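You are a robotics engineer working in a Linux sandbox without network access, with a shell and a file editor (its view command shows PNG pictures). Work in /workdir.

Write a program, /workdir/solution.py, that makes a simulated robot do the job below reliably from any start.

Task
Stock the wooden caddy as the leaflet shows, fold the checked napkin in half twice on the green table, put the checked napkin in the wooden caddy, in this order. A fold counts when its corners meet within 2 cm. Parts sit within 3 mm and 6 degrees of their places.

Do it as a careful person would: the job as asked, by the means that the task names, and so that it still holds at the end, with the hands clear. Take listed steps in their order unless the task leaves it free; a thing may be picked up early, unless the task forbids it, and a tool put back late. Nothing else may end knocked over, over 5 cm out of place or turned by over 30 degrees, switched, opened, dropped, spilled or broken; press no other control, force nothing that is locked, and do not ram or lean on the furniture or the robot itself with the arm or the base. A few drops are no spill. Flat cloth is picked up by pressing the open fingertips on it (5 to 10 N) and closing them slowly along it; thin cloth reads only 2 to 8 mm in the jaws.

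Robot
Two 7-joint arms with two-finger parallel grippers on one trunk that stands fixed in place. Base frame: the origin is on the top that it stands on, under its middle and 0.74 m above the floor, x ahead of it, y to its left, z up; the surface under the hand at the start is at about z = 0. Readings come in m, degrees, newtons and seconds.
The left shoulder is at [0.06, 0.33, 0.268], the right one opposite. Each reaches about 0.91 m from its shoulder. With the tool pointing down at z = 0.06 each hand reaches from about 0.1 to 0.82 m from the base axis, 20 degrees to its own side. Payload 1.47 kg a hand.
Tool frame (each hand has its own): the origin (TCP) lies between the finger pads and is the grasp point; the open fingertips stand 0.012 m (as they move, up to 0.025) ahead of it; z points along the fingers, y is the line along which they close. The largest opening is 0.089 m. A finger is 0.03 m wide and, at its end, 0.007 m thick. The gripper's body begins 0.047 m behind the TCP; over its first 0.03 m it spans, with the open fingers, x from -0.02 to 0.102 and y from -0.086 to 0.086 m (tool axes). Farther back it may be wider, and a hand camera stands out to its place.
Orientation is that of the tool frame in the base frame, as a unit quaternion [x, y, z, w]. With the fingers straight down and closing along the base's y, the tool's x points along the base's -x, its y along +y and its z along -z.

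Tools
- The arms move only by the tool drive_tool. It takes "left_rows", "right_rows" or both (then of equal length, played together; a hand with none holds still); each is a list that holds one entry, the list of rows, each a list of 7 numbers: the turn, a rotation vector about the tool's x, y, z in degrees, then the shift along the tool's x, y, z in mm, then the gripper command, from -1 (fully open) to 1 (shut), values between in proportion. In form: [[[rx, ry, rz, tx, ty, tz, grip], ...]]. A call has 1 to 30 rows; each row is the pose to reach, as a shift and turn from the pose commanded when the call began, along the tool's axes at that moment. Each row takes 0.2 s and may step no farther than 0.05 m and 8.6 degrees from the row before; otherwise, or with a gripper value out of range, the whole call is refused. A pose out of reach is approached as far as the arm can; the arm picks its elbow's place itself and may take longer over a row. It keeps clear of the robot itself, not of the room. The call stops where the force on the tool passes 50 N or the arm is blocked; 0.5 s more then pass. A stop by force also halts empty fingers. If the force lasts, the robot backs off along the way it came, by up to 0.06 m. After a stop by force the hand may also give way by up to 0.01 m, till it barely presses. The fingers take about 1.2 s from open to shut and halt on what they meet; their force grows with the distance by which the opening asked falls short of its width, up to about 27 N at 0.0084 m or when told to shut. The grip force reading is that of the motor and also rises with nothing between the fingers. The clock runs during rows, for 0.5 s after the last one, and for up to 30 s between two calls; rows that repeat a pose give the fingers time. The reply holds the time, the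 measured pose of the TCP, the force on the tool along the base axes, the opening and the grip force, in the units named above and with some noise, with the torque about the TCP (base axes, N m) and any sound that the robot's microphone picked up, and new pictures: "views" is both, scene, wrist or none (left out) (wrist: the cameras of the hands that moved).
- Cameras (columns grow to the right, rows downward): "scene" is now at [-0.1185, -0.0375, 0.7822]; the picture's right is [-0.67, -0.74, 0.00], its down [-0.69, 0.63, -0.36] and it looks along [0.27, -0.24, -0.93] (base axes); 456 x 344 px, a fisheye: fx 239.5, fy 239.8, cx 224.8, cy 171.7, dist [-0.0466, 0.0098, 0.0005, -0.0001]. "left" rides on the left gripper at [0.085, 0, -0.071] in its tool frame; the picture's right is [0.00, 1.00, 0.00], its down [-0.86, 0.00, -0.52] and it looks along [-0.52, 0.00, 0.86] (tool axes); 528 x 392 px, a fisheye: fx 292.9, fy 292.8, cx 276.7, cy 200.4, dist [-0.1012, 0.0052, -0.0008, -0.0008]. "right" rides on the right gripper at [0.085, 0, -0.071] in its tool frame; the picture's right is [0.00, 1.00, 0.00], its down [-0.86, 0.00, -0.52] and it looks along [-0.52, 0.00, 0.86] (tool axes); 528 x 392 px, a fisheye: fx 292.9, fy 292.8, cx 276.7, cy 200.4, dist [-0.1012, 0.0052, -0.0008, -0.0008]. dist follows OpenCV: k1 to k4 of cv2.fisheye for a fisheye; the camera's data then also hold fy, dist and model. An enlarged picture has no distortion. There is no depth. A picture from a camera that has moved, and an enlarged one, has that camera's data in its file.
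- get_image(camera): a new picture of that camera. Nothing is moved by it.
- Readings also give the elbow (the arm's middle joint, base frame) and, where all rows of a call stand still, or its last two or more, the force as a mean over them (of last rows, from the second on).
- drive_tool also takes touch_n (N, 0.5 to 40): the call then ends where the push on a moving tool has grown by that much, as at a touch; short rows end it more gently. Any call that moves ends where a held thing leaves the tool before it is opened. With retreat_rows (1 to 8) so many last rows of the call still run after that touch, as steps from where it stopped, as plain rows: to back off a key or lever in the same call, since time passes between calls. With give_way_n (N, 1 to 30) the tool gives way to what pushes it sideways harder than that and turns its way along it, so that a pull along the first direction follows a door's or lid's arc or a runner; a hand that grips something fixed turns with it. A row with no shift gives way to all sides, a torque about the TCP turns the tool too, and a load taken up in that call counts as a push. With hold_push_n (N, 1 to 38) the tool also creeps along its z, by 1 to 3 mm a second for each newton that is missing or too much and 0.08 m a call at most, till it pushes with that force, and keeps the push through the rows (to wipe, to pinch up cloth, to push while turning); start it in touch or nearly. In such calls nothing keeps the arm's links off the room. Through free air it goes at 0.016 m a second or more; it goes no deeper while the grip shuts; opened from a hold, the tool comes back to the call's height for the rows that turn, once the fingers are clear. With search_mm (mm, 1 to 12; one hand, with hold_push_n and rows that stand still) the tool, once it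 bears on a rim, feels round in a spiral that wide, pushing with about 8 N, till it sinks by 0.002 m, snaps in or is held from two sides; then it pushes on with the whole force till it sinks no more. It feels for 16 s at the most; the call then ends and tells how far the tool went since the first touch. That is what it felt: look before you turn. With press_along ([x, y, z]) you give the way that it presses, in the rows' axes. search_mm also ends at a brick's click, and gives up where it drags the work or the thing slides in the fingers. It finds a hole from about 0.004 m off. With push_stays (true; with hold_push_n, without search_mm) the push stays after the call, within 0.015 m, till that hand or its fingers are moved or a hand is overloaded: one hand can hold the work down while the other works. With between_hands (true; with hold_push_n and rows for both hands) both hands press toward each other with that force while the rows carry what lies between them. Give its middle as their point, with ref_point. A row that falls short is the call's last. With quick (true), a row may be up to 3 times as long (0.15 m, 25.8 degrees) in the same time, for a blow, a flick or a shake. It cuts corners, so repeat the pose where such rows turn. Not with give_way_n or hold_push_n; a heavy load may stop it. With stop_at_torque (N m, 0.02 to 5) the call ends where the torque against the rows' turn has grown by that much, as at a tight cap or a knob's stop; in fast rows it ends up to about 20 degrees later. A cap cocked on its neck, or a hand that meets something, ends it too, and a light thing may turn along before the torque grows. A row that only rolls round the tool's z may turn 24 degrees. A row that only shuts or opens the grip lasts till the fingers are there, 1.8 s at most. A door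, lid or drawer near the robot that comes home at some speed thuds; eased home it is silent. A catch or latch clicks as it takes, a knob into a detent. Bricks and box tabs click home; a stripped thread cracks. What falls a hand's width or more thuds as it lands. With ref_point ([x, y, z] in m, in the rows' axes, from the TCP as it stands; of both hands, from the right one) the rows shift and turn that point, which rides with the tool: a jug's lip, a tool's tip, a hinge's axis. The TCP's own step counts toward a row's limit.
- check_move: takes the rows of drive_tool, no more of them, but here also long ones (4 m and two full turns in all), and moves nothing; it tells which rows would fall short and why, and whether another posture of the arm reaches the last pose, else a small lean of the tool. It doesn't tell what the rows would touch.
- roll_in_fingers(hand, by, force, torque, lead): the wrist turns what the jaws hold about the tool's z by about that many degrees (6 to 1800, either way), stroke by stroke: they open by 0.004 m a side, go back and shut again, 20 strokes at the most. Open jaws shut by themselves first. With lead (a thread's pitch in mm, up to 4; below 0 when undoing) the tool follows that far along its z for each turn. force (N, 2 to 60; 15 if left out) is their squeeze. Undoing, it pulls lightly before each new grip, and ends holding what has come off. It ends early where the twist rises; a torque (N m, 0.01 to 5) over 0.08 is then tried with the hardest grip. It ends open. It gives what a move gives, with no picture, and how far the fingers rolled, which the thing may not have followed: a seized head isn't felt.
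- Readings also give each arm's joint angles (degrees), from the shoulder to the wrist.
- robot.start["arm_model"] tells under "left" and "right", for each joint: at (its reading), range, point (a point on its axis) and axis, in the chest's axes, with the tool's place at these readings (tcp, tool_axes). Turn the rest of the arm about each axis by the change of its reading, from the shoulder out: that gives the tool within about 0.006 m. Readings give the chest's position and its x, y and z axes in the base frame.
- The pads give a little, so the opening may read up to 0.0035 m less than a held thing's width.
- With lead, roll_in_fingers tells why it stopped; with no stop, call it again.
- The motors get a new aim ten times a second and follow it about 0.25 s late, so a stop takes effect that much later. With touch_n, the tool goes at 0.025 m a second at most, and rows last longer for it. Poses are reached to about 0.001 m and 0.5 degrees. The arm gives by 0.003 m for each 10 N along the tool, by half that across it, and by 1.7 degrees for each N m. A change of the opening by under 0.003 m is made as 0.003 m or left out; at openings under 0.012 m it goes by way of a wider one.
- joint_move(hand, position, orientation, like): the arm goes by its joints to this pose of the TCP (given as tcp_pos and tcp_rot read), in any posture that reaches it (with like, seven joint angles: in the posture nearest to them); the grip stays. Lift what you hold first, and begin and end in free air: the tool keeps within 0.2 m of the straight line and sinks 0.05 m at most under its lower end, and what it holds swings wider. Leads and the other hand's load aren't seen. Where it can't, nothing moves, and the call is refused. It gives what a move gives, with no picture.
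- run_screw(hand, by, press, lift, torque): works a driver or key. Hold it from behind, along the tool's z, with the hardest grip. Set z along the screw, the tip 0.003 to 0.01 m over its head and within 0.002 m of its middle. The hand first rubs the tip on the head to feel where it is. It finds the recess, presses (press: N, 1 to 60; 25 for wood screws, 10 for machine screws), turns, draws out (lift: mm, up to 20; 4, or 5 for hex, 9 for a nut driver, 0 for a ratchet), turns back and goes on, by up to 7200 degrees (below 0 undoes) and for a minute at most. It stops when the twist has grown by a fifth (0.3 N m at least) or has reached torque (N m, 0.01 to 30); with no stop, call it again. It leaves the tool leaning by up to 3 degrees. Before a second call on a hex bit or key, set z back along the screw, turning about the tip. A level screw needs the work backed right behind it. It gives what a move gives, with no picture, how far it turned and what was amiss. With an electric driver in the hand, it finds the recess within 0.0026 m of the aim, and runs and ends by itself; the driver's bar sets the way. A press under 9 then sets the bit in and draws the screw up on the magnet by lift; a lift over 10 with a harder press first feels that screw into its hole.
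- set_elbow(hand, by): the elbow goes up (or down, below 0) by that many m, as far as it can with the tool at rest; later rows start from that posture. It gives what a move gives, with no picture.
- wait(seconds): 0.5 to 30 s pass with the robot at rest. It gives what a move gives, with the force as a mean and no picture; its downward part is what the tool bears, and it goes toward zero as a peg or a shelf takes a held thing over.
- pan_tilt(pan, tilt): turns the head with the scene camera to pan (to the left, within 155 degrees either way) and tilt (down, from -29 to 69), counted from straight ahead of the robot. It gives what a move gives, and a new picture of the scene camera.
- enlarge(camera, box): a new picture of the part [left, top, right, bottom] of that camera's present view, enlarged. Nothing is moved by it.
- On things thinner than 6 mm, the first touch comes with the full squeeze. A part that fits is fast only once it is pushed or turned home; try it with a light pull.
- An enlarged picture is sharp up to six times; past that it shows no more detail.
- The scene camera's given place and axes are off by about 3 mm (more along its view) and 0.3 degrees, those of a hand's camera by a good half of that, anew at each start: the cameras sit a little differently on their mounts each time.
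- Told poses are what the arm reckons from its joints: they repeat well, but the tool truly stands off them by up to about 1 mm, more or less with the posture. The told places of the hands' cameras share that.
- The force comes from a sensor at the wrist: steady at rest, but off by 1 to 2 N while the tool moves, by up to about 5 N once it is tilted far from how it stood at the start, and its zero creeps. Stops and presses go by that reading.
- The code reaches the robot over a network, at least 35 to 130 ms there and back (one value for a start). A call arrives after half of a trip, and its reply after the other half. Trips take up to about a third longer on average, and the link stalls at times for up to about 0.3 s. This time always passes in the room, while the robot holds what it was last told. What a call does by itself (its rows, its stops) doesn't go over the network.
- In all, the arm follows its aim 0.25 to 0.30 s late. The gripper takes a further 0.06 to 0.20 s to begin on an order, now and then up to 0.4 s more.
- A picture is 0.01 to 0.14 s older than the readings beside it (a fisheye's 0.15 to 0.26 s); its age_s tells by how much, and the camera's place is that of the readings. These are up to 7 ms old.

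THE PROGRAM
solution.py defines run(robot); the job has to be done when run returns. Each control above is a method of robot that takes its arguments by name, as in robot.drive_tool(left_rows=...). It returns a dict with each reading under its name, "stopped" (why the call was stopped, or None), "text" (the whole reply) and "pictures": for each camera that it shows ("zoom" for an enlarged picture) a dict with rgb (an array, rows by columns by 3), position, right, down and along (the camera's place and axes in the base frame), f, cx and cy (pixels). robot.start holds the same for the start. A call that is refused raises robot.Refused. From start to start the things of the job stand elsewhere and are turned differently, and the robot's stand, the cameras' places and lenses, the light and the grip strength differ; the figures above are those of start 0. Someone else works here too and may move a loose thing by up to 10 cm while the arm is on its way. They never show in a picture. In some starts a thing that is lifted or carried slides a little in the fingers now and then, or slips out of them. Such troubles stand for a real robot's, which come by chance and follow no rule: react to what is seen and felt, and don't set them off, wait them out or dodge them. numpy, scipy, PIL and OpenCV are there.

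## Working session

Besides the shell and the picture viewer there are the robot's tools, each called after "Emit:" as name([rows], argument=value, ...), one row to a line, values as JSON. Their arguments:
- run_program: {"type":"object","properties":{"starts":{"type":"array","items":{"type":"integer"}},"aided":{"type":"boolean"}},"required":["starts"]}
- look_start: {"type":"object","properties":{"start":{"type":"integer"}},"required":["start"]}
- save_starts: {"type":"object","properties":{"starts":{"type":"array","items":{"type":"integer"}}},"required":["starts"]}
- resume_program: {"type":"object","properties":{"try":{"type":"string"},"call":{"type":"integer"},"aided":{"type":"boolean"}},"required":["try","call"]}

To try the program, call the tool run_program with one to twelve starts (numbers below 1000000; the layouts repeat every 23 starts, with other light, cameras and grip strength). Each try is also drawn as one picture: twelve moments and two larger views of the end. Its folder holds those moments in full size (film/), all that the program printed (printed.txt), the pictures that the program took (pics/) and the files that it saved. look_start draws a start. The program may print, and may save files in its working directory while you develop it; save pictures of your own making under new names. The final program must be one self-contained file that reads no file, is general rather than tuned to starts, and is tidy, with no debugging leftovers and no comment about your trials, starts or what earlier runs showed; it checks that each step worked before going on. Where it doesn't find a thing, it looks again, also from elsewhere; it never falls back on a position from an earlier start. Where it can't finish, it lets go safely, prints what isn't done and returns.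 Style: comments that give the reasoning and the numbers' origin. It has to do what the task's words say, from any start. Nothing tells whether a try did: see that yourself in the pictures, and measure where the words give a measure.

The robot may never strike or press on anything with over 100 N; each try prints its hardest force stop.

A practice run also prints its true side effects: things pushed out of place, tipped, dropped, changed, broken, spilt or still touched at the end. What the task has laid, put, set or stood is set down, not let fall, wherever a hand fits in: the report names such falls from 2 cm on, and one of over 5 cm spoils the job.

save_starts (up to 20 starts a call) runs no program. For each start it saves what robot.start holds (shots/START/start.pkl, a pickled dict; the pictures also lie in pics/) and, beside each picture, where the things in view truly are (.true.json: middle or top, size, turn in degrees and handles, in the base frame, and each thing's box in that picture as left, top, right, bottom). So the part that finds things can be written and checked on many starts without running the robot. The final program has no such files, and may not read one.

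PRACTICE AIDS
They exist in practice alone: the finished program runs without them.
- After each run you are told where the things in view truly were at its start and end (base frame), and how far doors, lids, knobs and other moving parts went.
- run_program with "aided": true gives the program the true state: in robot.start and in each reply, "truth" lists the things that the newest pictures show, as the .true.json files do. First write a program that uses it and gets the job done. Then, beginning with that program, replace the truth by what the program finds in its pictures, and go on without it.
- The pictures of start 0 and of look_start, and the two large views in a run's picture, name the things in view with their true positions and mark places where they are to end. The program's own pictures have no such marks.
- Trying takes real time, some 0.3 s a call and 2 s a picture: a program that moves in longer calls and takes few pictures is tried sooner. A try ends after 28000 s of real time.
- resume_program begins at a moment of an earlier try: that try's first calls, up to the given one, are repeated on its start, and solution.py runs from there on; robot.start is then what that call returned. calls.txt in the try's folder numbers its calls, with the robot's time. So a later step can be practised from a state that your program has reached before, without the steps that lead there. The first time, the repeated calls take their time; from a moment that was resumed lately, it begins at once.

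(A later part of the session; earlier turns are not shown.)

Emit:
run_program(starts=[140,141,142,143,144,145,146,147,148,149,150,151], aided=true)

```text
start 140: the program ran to its end; ended at 247 s after 161 calls; force stops 0; side effects: none; picture: runs/120_start140/film.png
truly, at the start (base frame, m): white shaker middle [0.717, -0.297, 0.048], turned 135.0 degrees; black shaker middle [0.674, -0.419, 0.048], turned 135.0 degrees; red sauce bottle middle [0.552, -0.462, 0.055], turned 135.0 degrees; green sauce bottle middle [0.729, -0.364, 0.055], turned 135.0 degrees; orange sauce bottle middle [0.607, -0.407, 0.055], turned 135.0 degrees; ranch bottle middle [0.662, -0.352, 0.055], turned 135.0 degrees; lime juice bottle middle [0.619, -0.474, 0.055], turned 135.0 degrees; checked napkin middle [0.194, 0.027, 0.014], its own corners [[0.247, 0.031, 0.001], [0.231, -0.055, 0.004], [0.12, -0.092, 0.001], [0.168, 0.155, 0.001]], 35% lying open; green table top [0.214, -0.26, 0.0], turned 135.0 degrees; wooden caddy top [0.508, -0.227, 0.006], turned 135.0 degrees; table caddy leaflet middle [0.264, -0.628, 0.133], turned 122.0 degrees; wooden caddy middle [0.486, -0.249, 0.015], turned 135.0 degrees; bottle board middle [0.654, -0.399, 0.004], turned 135.0 degrees
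truly, at the end (base frame, m): white shaker middle [0.717, -0.297, 0.048], turned 135.0 degrees; black shaker middle [0.674, -0.419, 0.048], turned 135.0 degrees; red sauce bottle middle [0.552, -0.462, 0.055], turned 135.0 degrees; green sauce bottle middle [0.729, -0.364, 0.055], turned 135.0 degrees; orange sauce bottle middle [0.607, -0.407, 0.055], turned 135.0 degrees; ranch bottle middle [0.662, -0.352, 0.055], turned 135.0 degrees; lime juice bottle middle [0.619, -0.474, 0.055], turned 135.0 degrees; checked napkin middle [0.494, -0.225, 0.01], its own corners [[0.385, -0.221, 0.008], [0.386, -0.214, 0.007], [0.381, -0.219, 0.007], [0.383, -0.225, 0.008]], 25% lying open; green table top [0.214, -0.26, 0.0], turned 135.0 degrees; wooden caddy top [0.508, -0.227, 0.006], turned 135.0 degrees; wooden caddy middle [0.486, -0.249, 0.015], turned 135.0 degrees; bottle board middle [0.654, -0.399, 0.004], turned 135.0 degrees; soup bowl middle [0.368, 0.679, 0.194], turned -135.0 degrees
{} cr(0.36 0.77) cr(0.23 0.40) cl(0.24 0.68) cl(0.22 0.69) lw2.1[14,-1:0.9] cr(0.19 0.36) rw2.3[2:1.3] snag 0.68 TOUCH@74 D280 f(0:-1,4 0.39 6,0) f(1:-1,1 0.29 6,-2) 
 fold1@84 -6,4 -8,6 | P(351,168 0.93) el( 0.14 7,2) er(0:1,-1 0.13 8,2) lw3.6[1:1.7] rw4.4[-9:1.7] over 0.00 
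 pinched2 1,-4,2 -8,5,0 J-157 | 
 hung 1,-4,2 -20,0,1 J-149 | el( 0.26 -1,-14) er(1:4,-4 0.26 -0,-0) t(1:-0,-1 0.39 g4,-3) stray 11.6 
 laid2 1,-4,2 -5,-12,-1 J-160 | 
 hung 1,-4,2 -16,1,1 J-148 | el( 0.20 4,-15) er(1:3,-2 0.24 2,2) t(1:-1,-1 0.36 g2,-2) stray 10.2 
 laid2 -0,-3,2 -5,-11,-1 J-160 | 
 hung 1,-4,2 -13,1,0 J-148 | el( 0.23 1,-21) er(1:2,-1 0.23 -2,-4) t(1:-2,-0 0.37 g6,3) stray 10.3 
 laid2 1,-4,2 -7,-10,-1 J-158 | 
 hung 1,-4,3 -11,1,1 J-147 | el( 0.21 2,-15) er(1:2,-1 0.23 -0,3) t(1:-2,-1 0.36 g4,-3) stray 9.5 
 laid2 0,-3,2 -8,-11,-1 J-157 | 
 fold2@141 -7,-10 -6,-12 -3,-6 M14 | W(290,313) tray [-2.5, -1.9, 0.0] 0.4 P(172,175 0.89) rw6.1[-2:2.5] 
 pinched@154 -8,-11 -5,-11 -3,-6 M13 | 
 tray@159 0,-7 -6,-10 -4,-6 M11 | W(291,314) tray [-0.5, -0.6, 0.0] -0.1 room [6.8, -3.9, 6.0] [41. 24.] [0.166 0.172] elb-329@58 real 691

start 141: the program ran to its end; ended at 250 s after 157 calls; force stops 0; side effects: none; picture: runs/120_start141/film.png
truly, at the start (base frame, m): white shaker middle [0.717, -0.297, 0.048], turned 135.0 degrees; black shaker middle [0.674, -0.419, 0.048], turned 135.0 degrees; red sauce bottle middle [0.552, -0.462, 0.055], turned 135.0 degrees; green sauce bottle middle [0.729, -0.364, 0.055], turned 135.0 degrees; orange sauce bottle middle [0.607, -0.407, 0.055], turned 135.0 degrees; ranch bottle middle [0.662, -0.352, 0.055], turned 135.0 degrees; lime juice bottle middle [0.619, -0.474, 0.055], turned 135.0 degrees; checked napkin middle [0.194, 0.027, 0.014], its own corners [[0.247, 0.031, 0.001], [0.231, -0.055, 0.004], [0.12, -0.092, 0.001], [0.168, 0.155, 0.001]], 35% lying open; green table top [0.214, -0.26, 0.0], turned 135.0 degrees; wooden caddy top [0.508, -0.227, 0.006], turned 135.0 degrees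; table caddy leaflet middle [0.335, -0.607, 0.133], turned 139.0 degrees; wooden caddy middle [0.486, -0.249, 0.015], turned 135.0 degrees; bottle board middle [0.654, -0.399, 0.004], turned 135.0 degrees
truly, at the end (base frame, m): white shaker middle [0.717, -0.297, 0.048], turned 135.0 degrees; black shaker middle [0.674, -0.419, 0.048], turned 135.0 degrees; red sauce bottle middle [0.552, -0.462, 0.055], turned 135.0 degrees; green sauce bottle middle [0.729, -0.364, 0.055], turned 135.0 degrees; orange sauce bottle middle [0.607, -0.407, 0.055], turned 135.0 degrees; ranch bottle middle [0.662, -0.352, 0.055], turned 135.0 degrees; lime juice bottle middle [0.619, -0.474, 0.055], turned 135.0 degrees; checked napkin middle [0.496, -0.226, 0.01], its own corners [[0.389, -0.22, 0.008], [0.388, -0.216, 0.008], [0.383, -0.221, 0.007], [0.387, -0.222, 0.009]], 25% lying open; green table top [0.214, -0.26, 0.0], turned 135.0 degrees; wooden caddy top [0.508, -0.227, 0.006], turned 135.0 degrees; wooden caddy middle [0.486, -0.249, 0.015], turned 135.0 degrees; bottle board middle [0.654, -0.399, 0.004], turned 135.0 degrees; table caddy leaflet middle [0.335, -0.607, 0.133], turned 139.0 degrees; soup bowl middle [0.368, 0.679, 0.194], turned -135.0 degrees
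{} cr(0.32 0.75) cr(0.20 0.38) cl(0.21 0.63) cl(0.22 0.63) lw2.4[3:1.3] cr(0.21 0.37) rw2.4[13,20,-14,-20,2:1.3] snag 0.79 D285 f(0:4,-1 0.36 4,-7) f(1:-0,2 0.26 1,3) 
 fold1@79 -5,4 -7,6 | P(349,167 0.93) el( 0.13 8,-4) er(0:1,-1 0.12 6,-2) lw4.1[11,9:1.4] rw4.4[-14,-7:2.1] over 0.00 
 pinched2 1,-4,5 -8,3,0 J-158 | 
 hung 1,-4,4 -4,-7,1 J-151 | el( 0.26 -3,-16) er(2:1,-0 0.30 -7,-10) t(1:-1,1 0.36 g4,-6) stray 13.9 
 laid2 1,-4,4 -6,-14,1 J-161 | 
 hung 1,-4,5 -3,-4,1 J-147 | el( 0.26 -1,-16) er(1:3,-1 0.23 -1,0) t(1:-0,1 0.35 g4,-2) stray 10.6 
 laid2 1,-4,5 -5,-11,-1 J-158 | 
 hung 0,-3,4 -2,-2,0 J-150 | el( 0.25 -3,-16) er(1:2,-0 0.20 -3,1) t(1:-1,1 0.36 g6,-2) stray 9.7 
 laid2 1,-4,4 -5,-9,-1 J-161 | 
 hung 1,-4,4 -4,-4,0 J-148 | el( 0.25 -4,-15) er(1:2,-0 0.19 -3,1) t(1:-2,2 0.35 g7,-3) stray 9.0 
 laid2 1,-4,4 -4,-8,-1 J-157 | 
 fold2@137 -4,-8 -4,-6 -2,-2 M9 | W(291,314) tray [0.0, -1.5, 0.0] 0.3 P(171,174 0.90) rw6.1[4:2.5] 
 pinched@150 -5,-9 -4,-6 -2,-4 M10 | 
 tray@155 0,-7 -4,-5 -4,-2 M7 | W(291,314) tray [0.0, -0.1, 0.0] 0.0 room [6.1, -5.5, 6.0] [43. 22.] [0.166 0.171] elb-327@49 real 736

start 142: the program ran to its end; ended at 249 s after 162 calls; force stops 0; side effects: none; picture: runs/120_start142/film.png
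truly, at the start (base frame, m): white shaker middle [0.717, -0.297, 0.048], turned 135.0 degrees; black shaker middle [0.674, -0.419, 0.048], turned 135.0 degrees; red sauce bottle middle [0.552, -0.462, 0.055], turned 135.0 degrees; green sauce bottle middle [0.729, -0.364, 0.055], turned 135.0 degrees; orange sauce bottle middle [0.607, -0.407, 0.055], turned 135.0 degrees; ranch bottle middle [0.662, -0.352, 0.055], turned 135.0 degrees; lime juice bottle middle [0.619, -0.474, 0.055], turned 135.0 degrees; checked napkin middle [0.194, 0.027, 0.014], its own corners [[0.247, 0.031, 0.001], [0.231, -0.055, 0.004], [0.12, -0.092, 0.001], [0.168, 0.155, 0.001]], 35% lying open; green table top [0.214, -0.26, 0.0], turned 135.0 degrees; wooden caddy top [0.508, -0.227, 0.006], turned 135.0 degrees; table caddy leaflet middle [0.186, -0.633, 0.133], turned 132.0 degrees; wooden caddy middle [0.486, -0.249, 0.015], turned 135.0 degrees; bottle board middle [0.654, -0.399, 0.004], turned 135.0 degrees
truly, at the end (base frame, m): white shaker middle [0.717, -0.297, 0.048], turned 135.0 degrees; black shaker middle [0.674, -0.419, 0.048], turned 135.0 degrees; red sauce bottle middle [0.552, -0.462, 0.055], turned 135.0 degrees; green sauce bottle middle [0.729, -0.364, 0.055], turned 135.0 degrees; orange sauce bottle middle [0.607, -0.407, 0.055], turned 135.0 degrees; ranch bottle middle [0.662, -0.352, 0.055], turned 135.0 degrees; lime juice bottle middle [0.619, -0.474, 0.055], turned 135.0 degrees; checked napkin middle [0.5, -0.226, 0.011], its own corners [[0.391, -0.227, 0.008], [0.392, -0.22, 0.008], [0.386, -0.228, 0.007], [0.391, -0.226, 0.008]], 23% lying open; green table top [0.214, -0.26, 0.0], turned 135.0 degrees; wooden caddy top [0.508, -0.227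, 0.006], turned 135.0 degrees; wooden caddy middle [0.486, -0.249, 0.015], turned 135.0 degrees; bottle board middle [0.654, -0.399, 0.004], turned 135.0 degrees; soup bowl middle [0.368, 0.679, 0.194], turned -135.0 degrees
{} cr(0.29 0.77) cr(0.18 0.46) cl(0.22 0.70) cl(0.20 0.66) lw2.3[2:1.3] cr(0.18 0.39) rw2.0[9:1.3] snag 0.91 D284 f(0:4,1 0.36 2,-5) f(1:1,4 0.25 -1,8) 
 fold1@74 -5,2 -7,0 | P(344,167 0.93) el( 0.11 5,-3) er(0:1,0 0.10 4,1) lw4.0[26,-1:0.9] rw4.3[-3,-8:1.7] over 0.00 
 pinched2 1,-1,4 -6,1,0 J-158 | 
 hung 1,-2,4 -3,-10,4 J-151 | el( 0.22 -3,-20) er(2:-3,-0 0.31 -13,-16) t(2:-27,22 0.31 g37,-6) stray 13.2 
 laid2 1,-2,4 -8,-18,4 J-161 | 
 hung 1,-2,4 -5,-8,3 J-148 | el( 0.24 -5,-22) er(1:1,1 0.26 -5,-2) t(1:-3,2 0.35 g9,2) stray 11.1 
 laid2 0,-1,4 -7,-13,-1 J-157 | 
 hung 0,-1,4 -4,-6,3 J-150 | el( 0.24 -4,-19) er(1:2,2 0.25 -3,-1) t(1:-2,2 0.35 g7,0) stray 11.3 
 laid2 1,-2,4 -7,-11,-1 J-161 | 
 hung 1,-2,4 -4,-5,3 J-153 | el( 0.22 -6,-17) er(1:2,1 0.26 -4,0) t(1:-2,2 0.35 g8,-1) stray 11.2 
 laid2 1,-2,4 -6,-11,-1 J-161 | 
 hung 1,-2,4 -4,-4,2 J-147 | el( 0.21 -4,-17) er(1:1,2 0.25 -3,2) t(1:-3,2 0.35 g7,-2) stray 11.1 
 laid2 1,-2,4 -7,-11,-1 J-157 | 
 fold2@142 -7,-11 -4,-6 -4,-6 M13 | W(288,313) tray [-1.4, -1.5, 0.0] 0.2 P(171,178 0.89) rw5.3[4:2.5] 
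 pinched@155 -8,-11 -6,-6 -4,-6 M14 | 
 tray@160 -1,-10 -4,-5 -4,-6 M10 | W(288,311) tray [0.0, -1.5, 0.0] 0.0 room [4.9, -1.7, 6.0] [49. 31.] [0.165 0.169] elb-332@66 real 725

start 143: the program ran to its end; ended at 243 s after 158 calls; force stops 0; side effects: none; picture: runs/120_start143/film.png
truly, at the start (base frame, m): white shaker middle [0.717, -0.297, 0.048], turned 135.0 degrees; black shaker middle [0.674, -0.419, 0.048], turned 135.0 degrees; red sauce bottle middle [0.552, -0.462, 0.055], turned 135.0 degrees; green sauce bottle middle [0.729, -0.364, 0.055], turned 135.0 degrees; orange sauce bottle middle [0.607, -0.407, 0.055], turned 135.0 degrees; ranch bottle middle [0.662, -0.352, 0.055], turned 135.0 degrees; lime juice bottle middle [0.619, -0.474, 0.055], turned 135.0 degrees; checked napkin middle [0.194, 0.027, 0.014], its own corners [[0.247, 0.031, 0.001], [0.231, -0.055, 0.004], [0.12, -0.092, 0.001], [0.168, 0.155, 0.001]], 35% lying open; green table top [0.214, -0.26, 0.0], turned 135.0 degrees; wooden caddy top [0.508, -0.227, 0.006], turned 135.0 degrees; table caddy leaflet middle [0.249, -0.62, 0.133], turned 119.0 degrees; wooden caddy middle [0.486, -0.249, 0.015], turned 135.0 degrees; bottle board middle [0.654, -0.399, 0.004], turned 135.0 degrees
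truly, at the end (base frame, m): white shaker middle [0.717, -0.297, 0.048], turned 135.0 degrees; black shaker middle [0.674, -0.419, 0.048], turned 135.0 degrees; red sauce bottle middle [0.552, -0.462, 0.055], turned 135.0 degrees; green sauce bottle middle [0.729, -0.364, 0.055], turned 135.0 degrees; orange sauce bottle middle [0.607, -0.407, 0.055], turned 135.0 degrees; ranch bottle middle [0.662, -0.352, 0.055], turned 135.0 degrees; lime juice bottle middle [0.619, -0.474, 0.055], turned 135.0 degrees; checked napkin middle [0.5, -0.228, 0.01], its own corners [[0.39, -0.224, 0.008], [0.391, -0.221, 0.008], [0.387, -0.226, 0.007], [0.39, -0.224, 0.009]], 24% lying open; green table top [0.214, -0.26, 0.0], turned 135.0 degrees; wooden caddy top [0.508, -0.227, 0.006], turned 135.0 degrees; wooden caddy middle [0.486, -0.249, 0.015], turned 135.0 degrees; bottle board middle [0.654, -0.399, 0.004], turned 135.0 degrees; soup bowl middle [0.368, 0.679, 0.194], turned -135.0 degrees
{} cr(0.29 0.67) cr(0.22 0.35) cl(0.25 0.72) cl(0.26 0.74) lw2.0[26,10,-16,-10,-2:1.0] cr(0.19 0.31) rw2.4[16,-1:0.8] snag 0.85 D284 f(0:-1,3 0.35 5,1) f(1:-0,1 0.27 7,1) 
 fold1@79 -4,2 -8,7 | P(351,167 0.92) el( 0.15 6,1) er(0:3,-3 0.13 8,-0) lw4.8[24,8,1:1.0] rw4.8[-8,-30,8:2.6] over 0.00 
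 pinched2 1,-2,3 -8,1,0 J-156 | 
 hung 1,-2,3 -9,-4,0 J-148 | el( 0.26 1,-16) er(2:2,-4 0.30 -8,-10) t(1:-0,-1 0.39 g4,-7) stray 12.8 
 laid2 1,-1,3 -6,-13,-1 J-160 | 
 hung 0,-1,3 -8,-1,1 J-146 | el( 0.17 4,-16) er(1:4,-0 0.25 2,7) t(1:-1,-0 0.38 g3,-7) stray 12.5 
 laid2 0,-1,3 -8,-13,-2 J-158 | 
 hung 1,-1,2 -7,-1,0 J-145 | el( 0.23 6,-16) er(1:3,-1 0.23 2,4) t(1:-1,-1 0.36 g3,-4) stray 10.6 
 laid2 1,-1,3 -7,-10,-2 J-156 | 
 hung 1,-2,3 -8,-1,0 J-148 | el( 0.23 4,-15) er(1:4,-2 0.20 1,3) t(1:-1,-1 0.38 g4,-4) stray 9.3 
 laid2 0,-1,3 -6,-10,-2 J-160 | 
 fold2@138 -6,-10 5,-5 5,-4 M12 | W(290,314) tray [-0.7, -1.5, 0.0] 0.3 P(171,176 0.90) rw4.8[8:2.5] 
 pinched@151 -6,-9 4,-2 4,-3 M12 | 
 tray@156 -1,-6 -1,-3 -1,-3 M6 | W(290,313) tray [0.7, -0.1, 0.0] 0.0 room [2.9, -2.6, 6.0] [49. 27.] [0.165 0.168] elb-328@53 real 718

start 144: the program ran to its end; ended at 247 s after 156 calls; force stops 0; side effects: none; picture: runs/120_start144/film.png
truly, at the start (base frame, m): white shaker middle [0.717, -0.297, 0.048], turned 135.0 degrees; black shaker middle [0.674, -0.419, 0.048], turned 135.0 degrees; red sauce bottle middle [0.552, -0.462, 0.055], turned 135.0 degrees; green sauce bottle middle [0.729, -0.364, 0.055], turned 135.0 degrees; orange sauce bottle middle [0.607, -0.407, 0.055], turned 135.0 degrees; ranch bottle middle [0.662, -0.352, 0.055], turned 135.0 degrees; lime juice bottle middle [0.619, -0.474, 0.055], turned 135.0 degrees; checked napkin middle [0.194, 0.027, 0.014], its own corners [[0.247, 0.031, 0.001], [0.231, -0.055, 0.004], [0.12, -0.092, 0.001], [0.168, 0.155, 0.001]], 35% lying open; green table top [0.214, -0.26, 0.0], turned 135.0 degrees; wooden caddy top [0.508, -0.227, 0.006], turned 135.0 degrees; table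 caddy leaflet middle [0.313, -0.635, 0.133], turned 128.0 degrees; wooden caddy middle [0.486, -0.249, 0.015], turned 135.0 degrees
truly, at the end (base frame, m): white shaker middle [0.717, -0.297, 0.048], turned 135.0 degrees; black shaker middle [0.674, -0.419, 0.048], turned 135.0 degrees; red sauce bottle middle [0.552, -0.462, 0.055], turned 135.0 degrees; green sauce bottle middle [0.729, -0.364, 0.055], turned 135.0 degrees; orange sauce bottle middle [0.607, -0.407, 0.055], turned 135.0 degrees; ranch bottle middle [0.662, -0.352, 0.055], turned 135.0 degrees; lime juice bottle middle [0.619, -0.474, 0.055], turned 135.0 degrees; checked napkin middle [0.498, -0.229, 0.01], its own corners [[0.39, -0.221, 0.008], [0.389, -0.223, 0.008], [0.384, -0.226, 0.007], [0.391, -0.221, 0.009]], 25% lying open; green table top [0.214, -0.26, 0.0], turned 135.0 degrees; wooden caddy top [0.508, -0.227, 0.006], turned 135.0 degrees; wooden caddy middle [0.486, -0.249, 0.015], turned 135.0 degrees; bottle board middle [0.654, -0.399, 0.004], turned 135.0 degrees; soup bowl middle [0.368, 0.679, 0.194], turned -135.0 degrees
{} cr(0.32 0.77) cr(0.19 0.37) cl(0.22 0.68) cl(0.22 0.67) lw2.4[9,-10,11,10,-24,13:1.0] cr(0.20 0.37) rw2.4[5:1.3] snag 0.77 D286 f(0:5,3 0.36 7,-2) f(1:-0,2 0.27 3,2) 
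 fold1@87 -6,-1 -7,4 | P(347,167 0.92) el( 0.14 9,-5) er(0:1,-1 0.14 7,-2) lw4.8[9,12,5:1.1] rw4.4[-22,5,2:2.4] over 0.00 
 pinched2 1,-1,5 -6,2,0 J-158 | 
 hung 1,-2,5 -8,-5,0 J-151 | el( 0.23 9,-17) er(1:3,-2 0.27 5,2) t(1:-1,2 0.38 g-0,-6) stray 10.8 
 laid2 1,-1,4 -5,-12,-2 J-159 | 
 hung 1,-2,5 -8,-2,0 J-148 | el( 0.26 5,-17) er(1:3,-0 0.22 0,1) t(1:-1,2 0.37 g4,-3) stray 8.9 
 laid2 0,-1,5 -4,-10,-2 J-156 | 
 hung 0,-1,5 -8,-1,1 J-150 | el( 0.25 5,-18) er(1:4,1 0.21 -1,0) t(1:-0,2 0.38 g5,-1) stray 7.5 
 laid2 0,-1,4 -4,-8,-1 J-161 | 
 fold2@136 -4,-7 4,1 5,1 M12 | W(291,314) tray [-1.4, -1.5, 0.0] 0.4 P(169,175 0.90) rw4.8[1:2.5] 
 pinched@149 -4,-8 5,2 5,1 M14 | 
 tray@154 1,-6 0,3 1,2 M9 | W(290,313) tray [-0.7, -0.1, 0.0] 0.0 room [2.9, -3.5, 6.0] [47. 24.] [0.167 0.169] elb-327@62 real 650

start 145: the program ran to its end; ended at 254 s after 165 calls; force stops 0; side effects: none; picture: runs/120_start145/film.png
truly, at the start (base frame, m): white shaker middle [0.717, -0.297, 0.048], turned 135.0 degrees; black shaker middle [0.674, -0.419, 0.048], turned 135.0 degrees; red sauce bottle middle [0.552, -0.462, 0.055], turned 135.0 degrees; green sauce bottle middle [0.729, -0.364, 0.055], turned 135.0 degrees; orange sauce bottle middle [0.607, -0.407, 0.055], turned 135.0 degrees; ranch bottle middle [0.662, -0.352, 0.055], turned 135.0 degrees; lime juice bottle middle [0.619, -0.474, 0.055], turned 135.0 degrees; checked napkin middle [0.194, 0.027, 0.014], its own corners [[0.247, 0.031, 0.001], [0.231, -0.055, 0.004], [0.12, -0.092, 0.001], [0.168, 0.155, 0.001]], 35% lying open; green table top [0.214, -0.26, 0.0], turned 135.0 degrees; wooden caddy top [0.508, -0.227, 0.006], turned 135.0 degrees; table caddy leaflet middle [0.298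, -0.668, 0.133], turned 149.0 degrees; wooden caddy middle [0.486, -0.249, 0.015], turned 135.0 degrees; bottle board middle [0.654, -0.399, 0.004], turned 135.0 degrees
truly, at the end (base frame, m): white shaker middle [0.717, -0.297, 0.048], turned 135.0 degrees; black shaker middle [0.674, -0.419, 0.048], turned 135.0 degrees; red sauce bottle middle [0.552, -0.462, 0.055], turned 135.0 degrees; green sauce bottle middle [0.729, -0.364, 0.055], turned 135.0 degrees; orange sauce bottle middle [0.607, -0.407, 0.055], turned 135.0 degrees; ranch bottle middle [0.662, -0.352, 0.055], turned 135.0 degrees; lime juice bottle middle [0.619, -0.474, 0.055], turned 135.0 degrees; checked napkin middle [0.498, -0.226, 0.01], its own corners [[0.389, -0.222, 0.008], [0.39, -0.217, 0.007], [0.385, -0.222, 0.007], [0.389, -0.222, 0.009]], 25% lying open; green table top [0.214, -0.26, 0.0], turned 135.0 degrees; wooden caddy top [0.508, -0.227, 0.006], turned 135.0 degrees; wooden caddy middle [0.486, -0.249, 0.015], turned 135.0 degrees; bottle board middle [0.654, -0.399, 0.004], turned 135.0 degrees
{} cr(0.29 0.77) cr(0.19 0.42) cl(0.22 0.66) cl(0.21 0.69) lw2.5[13,1:0.9] cr(0.22 0.40) rw1.9[16,2:0.8] snag 0.81 D284 f(0:0,4 0.33 0,-2) f(1:-1,0 0.28 -0,2) 
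 fold1@85 -6,3 -8,6 | P(351,168 0.93) el( 0.11 6,2) er(0:2,-3 0.09 7,-0) lw4.3[13,18,-6,-3:0.8] rw4.3[-20,-10,16,-5:2.1] over 0.00 
 pinched2 1,-1,3 -7,1,0 J-156 | 
 hung 1,-2,3 -4,-6,1 J-148 | el( 0.15 -1,-16) er(2:1,-3 0.28 -10,-9) t(1:-0,-2 0.37 g6,-8) stray 14.4 
 laid2 1,-2,3 -5,-16,2 J-160 | 
 hung 1,-2,2 -5,-4,1 J-146 | el( 0.16 2,-16) er(1:3,-1 0.27 0,5) t(1:-1,-1 0.38 g4,-5) stray 11.6 
 laid2 1,-2,2 -7,-11,-1 J-158 | 
 hung 1,-1,3 -4,-2,1 J-149 | el( 0.15 2,-17) er(1:3,-2 0.26 -1,3) t(1:-1,-2 0.37 g4,-4) stray 10.2 
 laid2 1,-2,3 -7,-11,-1 J-160 | 
 hung 1,-2,3 -4,-1,1 J-146 | el( 0.17 3,-15) er(1:3,-2 0.24 -0,4) t(1:-1,-1 0.39 g4,-5) stray 9.5 
 laid2 1,-1,3 -7,-10,-1 J-158 | 
 fold2@145 -7,-10 -1,-4 -1,-4 M12 | W(290,314) tray [0.7, -0.1, 0.0] 0.4 P(171,177 0.91) rw5.9[5:2.5] 
 pinched@158 -6,-11 -1,-5 -1,-5 M12 | 
 tray@163 0,-7 -3,-4 -3,-4 M7 | W(291,314) tray [0.0, -0.1, 0.0] 0.0 room [5.9, -3.7, 6.0] [44. 25.] [0.166 0.171] elb-334@77 real 689

start 146: the program ran to its end; ended at 224 s after 144 calls; force stops 0; side effects: none; picture: runs/120_start146/film.png
truly, at the start (base frame, m): white shaker middle [0.717, -0.297, 0.048], turned 135.0 degrees; black shaker middle [0.674, -0.419, 0.048], turned 135.0 degrees; red sauce bottle middle [0.552, -0.462, 0.055], turned 135.0 degrees; green sauce bottle middle [0.729, -0.364, 0.055], turned 135.0 degrees; orange sauce bottle middle [0.607, -0.407, 0.055], turned 135.0 degrees; ranch bottle middle [0.662, -0.352, 0.055], turned 135.0 degrees; lime juice bottle middle [0.619, -0.474, 0.055], turned 135.0 degrees; checked napkin middle [0.194, 0.027, 0.014], its own corners [[0.247, 0.031, 0.001], [0.231, -0.056, 0.004], [0.12, -0.092, 0.001], [0.168, 0.155, 0.001]], 35% lying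 open; green table top [0.214, -0.26, 0.0], turned 135.0 degrees; wooden caddy top [0.508, -0.227, 0.006], turned 135.0 degrees; table caddy leaflet middle [0.309, -0.598, 0.133], turned 115.0 degrees; wooden caddy middle [0.486, -0.249, 0.015], turned 135.0 degrees; bottle board middle [0.654, -0.4, 0.004], turned 135.0 degrees
truly, at the end (base frame, m): white shaker middle [0.717, -0.297, 0.048], turned 135.0 degrees; black shaker middle [0.674, -0.419, 0.048], turned 135.0 degrees; red sauce bottle middle [0.552, -0.462, 0.055], turned 135.0 degrees; green sauce bottle middle [0.729, -0.364, 0.055], turned 135.0 degrees; orange sauce bottle middle [0.607, -0.407, 0.055], turned 135.0 degrees; ranch bottle middle [0.662, -0.352, 0.055], turned 135.0 degrees; lime juice bottle middle [0.619, -0.474, 0.055], turned 135.0 degrees; checked napkin middle [0.497, -0.227, 0.01], its own corners [[0.387, -0.224, 0.008], [0.388, -0.219, 0.008], [0.384, -0.223, 0.007], [0.387, -0.226, 0.009]], 25% lying open; green table top [0.214, -0.26, 0.0], turned 135.0 degrees; wooden caddy top [0.508, -0.227, 0.006], turned 135.0 degrees; wooden caddy middle [0.486, -0.249, 0.015], turned 135.0 degrees; bottle board middle [0.654, -0.4, 0.004], turned 135.0 degrees; table caddy leaflet middle [0.309, -0.598, 0.133], turned 115.0 degrees; soup bowl middle [0.368, 0.679, 0.194], turned -135.0 degrees
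{} cr(0.29 0.79) cr(0.16 0.43) cl(0.19 0.61) cl(0.18 0.62) lw2.4[9,-1:1.0] cr(0.16 0.37) rw2.4[6:1.3] snag 0.97 D285 f(0:2,4 0.33 8,2) f(1:-1,2 0.24 6,-4) 
 fold1@76 -6,1 -6,6 | P(347,168 0.94) el( 0.12 9,-1) er(0:2,-2 0.07 7,-1) lw4.3[17,7:1.2] rw4.3[-11,-8:2.0] over 0.00 
 pinched2 0,-1,4 -8,6,0 J-155 | 
 hung 0,-1,3 -11,-5,0 J-148 | el( 0.26 2,-12) er(1:3,-3 0.24 1,3) t(1:-1,-0 0.32 g2,-6) stray 11.3 
 laid2 1,-1,3 -4,-11,-1 J-160 | 
 hung 1,-1,4 -3,-3,1 J-146 | el( 0.21 3,-15) er(1:3,-2 0.21 -3,1) t(1:-1,-1 0.32 g7,-2) stray 9.6 
 laid2 1,-2,3 -4,-10,-1 J-162 | 
 hung 0,-1,3 -4,-4,1 J-146 | el( 0.22 3,-16) er(1:3,-1 0.21 -2,1) t(1:-1,-1 0.33 g6,-1) stray 9.0 
 laid2 1,-1,3 -5,-9,-1 J-160 | 
 fold2@124 -5,-9 -2,-8 0,-4 M10 | W(290,313) tray [0.7, -1.5, 0.0] -0.0 P(171,175 0.92) rw5.2[12:2.5] 
 pinched@137 -5,-9 -2,-6 -1,-5 M10 | 
 tray@142 0,-6 -4,-6 -3,-4 M7 | W(290,313) tray [-0.7, -0.1, 0.0] 0.0 room [6.9, -3.7, 6.0] [45. 28.] [0.165 0.17 ] elb-327@50 real 646

start 147: the program ran to its end; ended at 238 s after 159 calls; force stops 0; side effects: none; picture: runs/120_start147/film.png
truly, at the start (base frame, m): white shaker middle [0.717, -0.297, 0.048], turned 135.0 degrees; black shaker middle [0.674, -0.419, 0.048], turned 135.0 degrees; red sauce bottle middle [0.552, -0.462, 0.055], turned 135.0 degrees; green sauce bottle middle [0.729, -0.364, 0.055], turned 135.0 degrees; orange sauce bottle middle [0.607, -0.407, 0.055], turned 135.0 degrees; ranch bottle middle [0.662, -0.352, 0.055], turned 135.0 degrees; lime juice bottle middle [0.619, -0.474, 0.055], turned 135.0 degrees; checked napkin middle [0.194, 0.027, 0.014], its own corners [[0.247, 0.031, 0.001], [0.231, -0.055, 0.004], [0.12, -0.092, 0.001], [0.168, 0.155, 0.001]],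 35% lying open; green table top [0.214, -0.26, 0.0], turned 135.0 degrees; wooden caddy top [0.508, -0.227, 0.006], turned 135.0 degrees; table caddy leaflet middle [0.329, -0.606, 0.133], turned 120.0 degrees; wooden caddy middle [0.486, -0.249, 0.015], turned 135.0 degrees; bottle board middle [0.654, -0.399, 0.004], turned 135.0 degrees
truly, at the end (base frame, m): white shaker middle [0.717, -0.297, 0.048], turned 135.0 degrees; black shaker middle [0.674, -0.419, 0.048], turned 135.0 degrees; red sauce bottle middle [0.552, -0.462, 0.055], turned 135.0 degrees; green sauce bottle middle [0.729, -0.364, 0.055], turned 135.0 degrees; orange sauce bottle middle [0.607, -0.407, 0.055], turned 135.0 degrees; ranch bottle middle [0.662, -0.352, 0.055], turned 135.0 degrees; lime juice bottle middle [0.619, -0.474, 0.055], turned 135.0 degrees; checked napkin middle [0.496, -0.228, 0.018], its own corners [[0.398, -0.188, 0.007], [0.396, -0.195, 0.009], [0.391, -0.195, 0.008], [0.407, -0.182, 0.007]], 19% lying open; green table top [0.214, -0.26, 0.0], turned 135.0 degrees; wooden caddy top [0.508, -0.227, 0.006], turned 135.0 degrees; wooden caddy middle [0.486, -0.249, 0.015], turned 135.0 degrees; bottle board middle [0.654, -0.399, 0.004], turned 135.0 degrees; table caddy leaflet middle [0.329, -0.606, 0.133], turned 120.0 degrees; soup bowl middle [0.368, 0.679, 0.194], turned -135.0 degrees
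{} cr(0.32 0.82) cr(0.20 0.45) cl(0.20 0.59) cl(0.20 0.61) lw2.3[11,-0:1.0] cr(0.21 0.40) rw2.0[8:1.3] snag 0.83 D284 f(0:1,-2 0.45 2,-7) f(1:0,1 0.29 2,2) 
 fold1@76 -8,4 -8,7 | P(349,168 0.93) el( 0.11 5,-1) er(0:2,-2 0.09 7,-0) lw3.9[16,6:1.2] rw4.7[1,2:1.7] over 0.00 
 pinched2 1,-1,4 -8,4,0 J-158 | 
 hung 1,-2,4 -14,-1,-1 J-150 | el( 0.25 2,-11) er(1:3,-2 0.27 1,5) t(1:-1,0 0.41 g3,-8) stray 10.9 
 laid2 0,-1,4 -6,-11,-2 J-161 | 
 hung 1,-2,4 -8,0,-1 J-148 | el( 0.26 1,-12) er(1:2,0 0.17 -2,2) t(1:-2,0 0.40 g6,-3) stray 6.2 
 laid2 1,-1,4 -4,-6,-2 J-158 | 
 fold2@114 -4,-6 -2,-5 -1,-4 M7 | W(291,313) tray [-1.4, -3.0, 0.0] 0.0 P(170,174 0.91) rw3.5[16,3:2.0] 
 pinched@128 -4,-7 -1,-4 0,-4 M8 | 
 again2@132 -5,-6 -1,-3 -1,-4 M8 | P(166,170 0.87) rw3.5[2:2.5] 
 pinched@140 -6,-7 1,8 1,-1 M17 | 
 again2@144 -5,-8 1,7 2,-1 M16 | P(169,168 0.88) rw13.7[9:2.5] 
 pinched@152 -4,-7 1,7 1,0 M15 | 
 tray@157 4,-4 1,17 4,6 M21 | W(291,314) tray [0.0, 1.3, 0.0] 0.0 room [14.0, -5.7, 6.0] [31. 23.] [0.146 0.17 ] elb-325@50 real 670

start 148: the program ran to its end; ended at 232 s after 148 calls; force stops 0; side effects: none; picture: runs/120_start148/film.png
truly, at the start (base frame, m): white shaker middle [0.717, -0.297, 0.048], turned 135.0 degrees; black shaker middle [0.674, -0.419, 0.048], turned 135.0 degrees; red sauce bottle middle [0.552, -0.462, 0.055], turned 135.0 degrees; green sauce bottle middle [0.729, -0.364, 0.055], turned 135.0 degrees; orange sauce bottle middle [0.607, -0.407, 0.055], turned 135.0 degrees; ranch bottle middle [0.662, -0.352, 0.055], turned 135.0 degrees; lime juice bottle middle [0.619, -0.474, 0.055], turned 135.0 degrees; checked napkin middle [0.194, 0.027, 0.014], its own corners [[0.247, 0.031, 0.001], [0.231, -0.055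, 0.004], [0.12, -0.092, 0.001], [0.168, 0.155, 0.001]], 35% lying open; green table top [0.214, -0.26, 0.0], turned 135.0 degrees; wooden caddy top [0.508, -0.227, 0.006], turned 135.0 degrees; table caddy leaflet middle [0.297, -0.539, 0.133], turned 148.0 degrees; wooden caddy middle [0.486, -0.249, 0.015], turned 135.0 degrees; bottle board middle [0.654, -0.399, 0.004], turned 135.0 degrees
truly, at the end (base frame, m): white shaker middle [0.717, -0.297, 0.048], turned 135.0 degrees; black shaker middle [0.674, -0.419, 0.048], turned 135.0 degrees; red sauce bottle middle [0.552, -0.462, 0.055], turned 135.0 degrees; green sauce bottle middle [0.729, -0.364, 0.055], turned 135.0 degrees; orange sauce bottle middle [0.607, -0.407, 0.055], turned 135.0 degrees; ranch bottle middle [0.662, -0.352, 0.055], turned 135.0 degrees; lime juice bottle middle [0.619, -0.474, 0.055], turned 135.0 degrees; checked napkin middle [0.496, -0.229, 0.01], its own corners [[0.387, -0.224, 0.008], [0.387, -0.222, 0.008], [0.383, -0.226, 0.007], [0.386, -0.225, 0.009]], 25% lying open; green table top [0.214, -0.26, 0.0], turned 135.0 degrees; wooden caddy top [0.508, -0.227, 0.006], turned 135.0 degrees; wooden caddy middle [0.486, -0.249, 0.015], turned 135.0 degrees; bottle board middle [0.654, -0.399, 0.004], turned 135.0 degrees; table caddy leaflet middle [0.297, -0.539, 0.133], turned 148.0 degrees; soup bowl middle [0.368, 0.679, 0.194], turned -135.0 degrees
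{} cr(0.34 0.75) cr(0.21 0.38) cl(0.28 0.72) cl(0.26 0.70) lw2.3[10,-5:1.0] cr(0.18 0.34) rw2.3[18,-11,-13,6:1.5] snag 0.88 D286 f(0:2,3 0.39 7,-0) f(1:-0,1 0.27 6,-1) 
 fold1@79 -6,-4 -8,5 | P(347,167 0.92) el( 0.15 10,1) er(0:-0,-5 0.15 7,-3) lw4.2[9,9,2:1.1] rw4.6[-12,-6,-8:2.1] over 0.00 
 pinched2 0,-3,4 -8,2,0 J-156 | 
 hung 1,-2,4 -8,-4,-1 J-149 | el( 0.28 -0,-17) er(1:3,-3 0.26 0,1) t(1:-2,1 0.38 g4,-5) stray 10.4 
 laid2 1,-2,4 -3,-11,-1 J-160 | 
 hung -1,-2,4 -6,-1,-1 J-146 | el( 0.29 -0,-14) er(1:2,-2 0.21 -0,4) t(1:-1,-0 0.39 g4,-6) stray 8.6 
 laid2 1,-2,4 -4,-9,-1 J-158 | 
 hung 1,-2,4 -8,-1,-1 J-146 | el( 0.29 0,-16) er(1:2,-1 0.19 -1,2) t(1:-2,0 0.39 g4,-4) stray 7.9 
 laid2 0,-3,4 -4,-8,-1 J-157 | 
 fold2@128 -4,-8 -2,-5 -1,-1 M9 | W(291,314) tray [-1.4, -1.5, 0.0] 0.2 P(171,174 0.90) rw4.9[6:2.5] 
 pinched@141 -4,-8 -1,-2 -1,-1 M9 | 
 tray@146 0,-6 -1,-3 -1,-1 M6 | W(291,314) tray [-0.0, -0.1, 0.0] 0.0 room [-1.3, -2.8, 6.0] [47. 24.] [0.165 0.168] elb-327@50 real 653

start 149: the program ran to its end; ended at 259 s after 165 calls; force stops 0; side effects: none; picture: runs/120_start149/film.png
truly, at the start (base frame, m): white shaker middle [0.717, -0.297, 0.048], turned 135.0 degrees; black shaker middle [0.674, -0.419, 0.048], turned 135.0 degrees; red sauce bottle middle [0.552, -0.462, 0.055], turned 135.0 degrees; green sauce bottle middle [0.729, -0.364, 0.055], turned 135.0 degrees; orange sauce bottle middle [0.607, -0.407, 0.055], turned 135.0 degrees; ranch bottle middle [0.662, -0.352, 0.055], turned 135.0 degrees; lime juice bottle middle [0.619, -0.474, 0.055], turned 135.0 degrees; checked napkin middle [0.194, 0.027, 0.014], its own corners [[0.247, 0.031, 0.001], [0.231, -0.055, 0.004], [0.12, -0.092, 0.001], [0.168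, 0.155, 0.001]], 35% lying open; green table top [0.214, -0.26, 0.0], turned 135.0 degrees; wooden caddy top [0.508, -0.227, 0.006], turned 135.0 degrees; table caddy leaflet middle [0.293, -0.552, 0.133], turned 147.0 degrees; wooden caddy middle [0.486, -0.249, 0.015], turned 135.0 degrees; bottle board middle [0.654, -0.399, 0.004], turned 135.0 degrees
truly, at the end (base frame, m): white shaker middle [0.717, -0.297, 0.048], turned 135.0 degrees; black shaker middle [0.674, -0.419, 0.048], turned 135.0 degrees; red sauce bottle middle [0.552, -0.462, 0.055], turned 135.0 degrees; green sauce bottle middle [0.729, -0.364, 0.055], turned 135.0 degrees; orange sauce bottle middle [0.607, -0.407, 0.055], turned 135.0 degrees; ranch bottle middle [0.662, -0.352, 0.055], turned 135.0 degrees; lime juice bottle middle [0.619, -0.474, 0.055], turned 135.0 degrees; checked napkin middle [0.5, -0.229, 0.011], its own corners [[0.391, -0.228, 0.008], [0.393, -0.222, 0.008], [0.387, -0.229, 0.007], [0.39, -0.229, 0.009]], 25% lying open; green table top [0.214, -0.26, 0.0], turned 135.0 degrees; wooden caddy top [0.508, -0.227, 0.006], turned 135.0 degrees; wooden caddy middle [0.486, -0.249, 0.015], turned 135.0 degrees; bottle board middle [0.654, -0.399, 0.004], turned 135.0 degrees; table caddy leaflet middle [0.293, -0.552, 0.133], turned 147.0 degrees
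{} cr(0.34 0.74) cr(0.21 0.38) cl(0.25 0.66) cl(0.25 0.69) lw2.3[21,-8:0.7] cr(0.21 0.36) rw2.3[9:1.3] snag 0.77 D284 f(0:3,2 0.36 4,-6) f(1:-1,3 0.28 1,-1) 
 fold1@84 -4,4 -8,7 | P(349,168 0.92) el( 0.15 10,-4) er(0:1,-1 0.12 6,-2) lw4.0[6,6,7,23,-3:1.0] rw4.3[-29,10,15,5,-9:1.8] over 0.00 
 pinched2 1,-1,5 -7,3,0 J-156 | 
 hung 1,-2,4 -4,-11,3 J-149 | el( 0.23 -2,-22) er(1:4,1 0.29 4,3) t(1:-1,1 0.38 g1,-3) stray 16.2 
 laid2 1,-1,4 -8,-20,3 J-161 | 
 hung 1,-2,4 -4,-8,2 J-146 | el( 0.25 -3,-21) er(1:3,1 0.29 0,-0) t(1:-2,1 0.39 g4,0) stray 13.0 
 laid2 1,-2,5 -7,-14,0 J-158 | 
 hung 1,-2,5 -4,-8,3 J-150 | el( 0.25 -2,-20) er(1:2,1 0.26 -0,-0) t(1:-2,1 0.39 g4,0) stray 10.7 
 laid2 1,-1,5 -7,-13,-1 J-160 | 
 hung 1,-2,4 -5,-6,3 J-147 | el( 0.25 -5,-23) er(1:2,0 0.26 -3,-4) t(1:-2,1 0.39 g7,3) stray 10.8 
 laid2 1,-2,4 -7,-11,-1 J-157 | 
 fold2@145 -6,-11 -4,-8 -3,-6 M12 | W(290,313) tray [-0.7, -1.5, 0.0] 0.2 P(170,177 0.89) rw4.9[2:2.5] 
 pinched@158 -7,-11 -4,-7 -3,-6 M13 | 
 tray@163 -1,-9 -3,-7 -3,-6 M9 | W(290,313) tray [0.7, -0.1, 0.0] 0.0 room [2.8, -4.0, 6.0] [50. 28.] [0.165 0.17 ] elb-334@58 real 713

start 150: the program ran to its end; ended at 241 s after 150 calls; force stops 0; side effects: none; picture: runs/120_start150/film.png
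truly, at the start (base frame, m): white shaker middle [0.717, -0.297, 0.048], turned 135.0 degrees; black shaker middle [0.674, -0.419, 0.048], turned 135.0 degrees; red sauce bottle middle [0.552, -0.462, 0.055], turned 135.0 degrees; green sauce bottle middle [0.729, -0.364, 0.055], turned 135.0 degrees; orange sauce bottle middle [0.607, -0.407, 0.055], turned 135.0 degrees; ranch bottle middle [0.662, -0.352, 0.055], turned 135.0 degrees; lime juice bottle middle [0.619, -0.474, 0.055], turned 135.0 degrees; checked napkin middle [0.194, 0.027, 0.014], its own corners [[0.247, 0.031, 0.001], [0.231, -0.055, 0.004], [0.12, -0.092, 0.001], [0.168, 0.155, 0.001]], 35% lying open; green table top [0.214, -0.26, 0.0], turned 135.0 degrees; wooden caddy top [0.508, -0.227, 0.006], turned 135.0 degrees; table caddy leaflet middle [0.359, -0.606, 0.133], turned 116.0 degrees; wooden caddy middle [0.486, -0.249, 0.015], turned 135.0 degrees; bottle board middle [0.654, -0.399, 0.004], turned 135.0 degrees
truly, at the end (base frame, m): white shaker middle [0.717, -0.297, 0.048], turned 135.0 degrees; black shaker middle [0.674, -0.419, 0.048], turned 135.0 degrees; red sauce bottle middle [0.552, -0.462, 0.055], turned 135.0 degrees; green sauce bottle middle [0.729, -0.364, 0.055], turned 135.0 degrees; orange sauce bottle middle [0.607, -0.407, 0.055], turned 135.0 degrees; ranch bottle middle [0.662, -0.352, 0.055], turned 135.0 degrees; lime juice bottle middle [0.619, -0.474, 0.055], turned 135.0 degrees; checked napkin middle [0.5, -0.223, 0.011], its own corners [[0.389, -0.208, 0.007], [0.396, -0.2, 0.008], [0.391, -0.202, 0.007], [0.389, -0.21, 0.007]], 24% lying open; green table top [0.214, -0.26, 0.0], turned 135.0 degrees; wooden caddy top [0.508, -0.227,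 0.006], turned 135.0 degrees; wooden caddy middle [0.486, -0.249, 0.015], turned 135.0 degrees; bottle board middle [0.654, -0.399, 0.004], turned 135.0 degrees; table caddy leaflet middle [0.359, -0.606, 0.133], turned 116.0 degrees; soup bowl middle [0.368, 0.679, 0.194], turned -135.0 degrees
{} cr(0.28 0.74) cr(0.19 0.37) cl(0.22 0.58) cl(0.21 0.62) lw2.4[-0:1.3] cr(0.21 0.39) rw2.4[14,-3:0.9] snag 0.85 D278 f(0:-4,3 0.39 -3,-4) f(1:2,1 0.28 3,-1) 
 fold1@83 -5,4 -6,4 | P(347,168 0.94) el( 0.12 4,4) er(0:4,-2 0.11 5,0) lw3.6[8:1.7] rw5.3[0:1.7] over 0.00 
 pinched2 1,-2,3 -6,5,0 J-156 | 
 hung 1,-2,3 -8,-3,0 J-149 | el( 0.27 -3,-12) er(2:1,-3 0.30 -7,-10) t(1:-0,-0 0.39 g3,-7) stray 13.7 
 laid2 1,-2,3 -6,-14,0 J-160 | 
 hung 1,-2,3 -1,-1,-1 J-147 | el( 0.26 -0,-12) er(1:4,-2 0.23 1,3) t(1:0,-0 0.37 g3,-5) stray 10.8 
 laid2 1,-2,3 -6,-11,-1 J-158 | 
 hung 1,-2,3 -1,-1,0 J-146 | el( 0.26 1,-12) er(1:4,0 0.18 1,1) t(1:0,-0 0.38 g3,-0) stray 6.7 
 laid2 1,-2,4 -3,-7,-1 J-156 | 
 fold2@130 -4,-8 1,-12 1,-10 M12 | W(290,314) tray [3.5, -1.5, 0.0] 0.8 P(170,175 0.93) rw4.8[6:2.5] 
 pinched@143 -4,-8 2,-9 2,-9 M9 | 
 tray@148 2,-5 -2,-12 -1,-11 M12 | W(290,315) tray [0.2, 0.8, 0.0] 0.4 room [8.4, 1.3, 6.0] [37. 16.] [0.167 0.176] elb-329@57 real 629

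start 151: the program ran to its end; ended at 237 s after 155 calls; force stops 0; side effects: none; picture: runs/120_start151/film.png
truly, at the start (base frame, m): white shaker middle [0.717, -0.297, 0.048], turned 135.0 degrees; black shaker middle [0.674, -0.419, 0.048], turned 135.0 degrees; red sauce bottle middle [0.552, -0.462, 0.055], turned 135.0 degrees; green sauce bottle middle [0.729, -0.364, 0.055], turned 135.0 degrees; orange sauce bottle middle [0.607, -0.407, 0.055], turned 135.0 degrees; ranch bottle middle [0.662, -0.352, 0.055], turned 135.0 degrees; lime juice bottle middle [0.619, -0.474, 0.055], turned 135.0 degrees; checked napkin middle [0.194, 0.027, 0.014], its own corners [[0.247, 0.031, 0.001], [0.231, -0.055, 0.004], [0.12, -0.092, 0.001], [0.168, 0.155, 0.001]], 35% lying open; green table top [0.214, -0.26, 0.0], turned 135.0 degrees; wooden caddy top [0.508, -0.227, 0.006], turned 135.0 degrees; table caddy leaflet middle [0.33, -0.631, 0.133], turned 139.0 degrees; wooden caddy middle [0.486, -0.249, 0.015], turned 135.0 degrees
truly, at the end (base frame, m): white shaker middle [0.717, -0.297, 0.048], turned 135.0 degrees; black shaker middle [0.674, -0.419, 0.048], turned 135.0 degrees; red sauce bottle middle [0.552, -0.462, 0.055], turned 135.0 degrees; green sauce bottle middle [0.729, -0.364, 0.055], turned 135.0 degrees; orange sauce bottle middle [0.607, -0.407, 0.055], turned 135.0 degrees; ranch bottle middle [0.662, -0.352, 0.055], turned 135.0 degrees; lime juice bottle middle [0.619, -0.474, 0.055], turned 135.0 degrees; checked napkin middle [0.497, -0.228, 0.01], its own corners [[0.389, -0.226, 0.008], [0.388, -0.22, 0.008], [0.384, -0.223, 0.007], [0.388, -0.228, 0.009]], 25% lying open; green table top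 [0.214, -0.26, 0.0], turned 135.0 degrees; wooden caddy top [0.508, -0.227, 0.006], turned 135.0 degrees; wooden caddy middle [0.486, -0.249, 0.015], turned 135.0 degrees; bottle board middle [0.654, -0.399, 0.004], turned 135.0 degrees; table caddy leaflet middle [0.33, -0.631, 0.133], turned 139.0 degrees; soup bowl middle [0.368, 0.679, 0.194], turned -135.0 degrees
{} cr(0.31 0.77) cr(0.19 0.35) cl(0.23 0.64) cl(0.23 0.63) lw2.4[7:1.3] cr(0.18 0.34) rw2.4[11,-2:1.0] snag 0.77 D283 f(0:-0,2 0.37 5,-4) f(1:-3,1 0.26 4,-3) 
 fold1@76 -6,1 -7,6 | P(348,168 0.94) el( 0.14 9,1) er(0:0,-2 0.14 7,-0) lw3.8[17,10,-4:0.9] rw4.6[-22,6,3:2.4] over 0.00 
 pinched2 0,-4,2 -7,1,0 J-157 | 
 hung 0,-4,3 -3,-6,1 J-149 | el( 0.27 6,-18) er(1:2,-0 0.31 -1,5) t(1:-3,-0 0.36 g5,-5) stray 14.9 
 laid2 1,-4,3 -6,-15,1 J-161 | 
 hung 1,-4,2 0,-3,1 J-147 | el( 0.23 3,-12) er(1:0,-2 0.22 -0,4) t(1:-3,-1 0.36 g4,-4) stray 9.7 
 laid2 0,-4,3 -5,-9,-1 J-158 | 
 hung 1,-5,2 1,-2,1 J-146 | el( 0.23 -1,-15) er(1:0,-2 0.22 -4,1) t(1:-3,-1 0.38 g8,-2) stray 9.7 
 laid2 1,-4,3 -6,-10,-1 J-157 | 
 hung 1,-4,2 0,-1,2 J-149 | el( 0.24 -0,-16) er(1:1,-1 0.22 -4,-0) t(1:-3,-0 0.38 g8,-1) stray 9.8 
 laid2 0,-4,3 -5,-9,-1 J-160 | 
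 fold2@135 -5,-9 -4,-8 -2,-4 M10 | W(290,313) tray [0.7, -1.5, 0.0] 0.4 P(171,175 0.91) rw5.3[7:2.5] 
 pinched@148 -6,-8 -4,-6 -2,-4 M10 | 
 tray@153 1,-5 -6,-6 -5,-4 M8 | W(290,313) tray [-0.7, -0.1, 0.0] 0.0 room [4.6, -4.7, 6.0] [46. 25.] [0.166 0.17 ] elb-335@49 real 675
```

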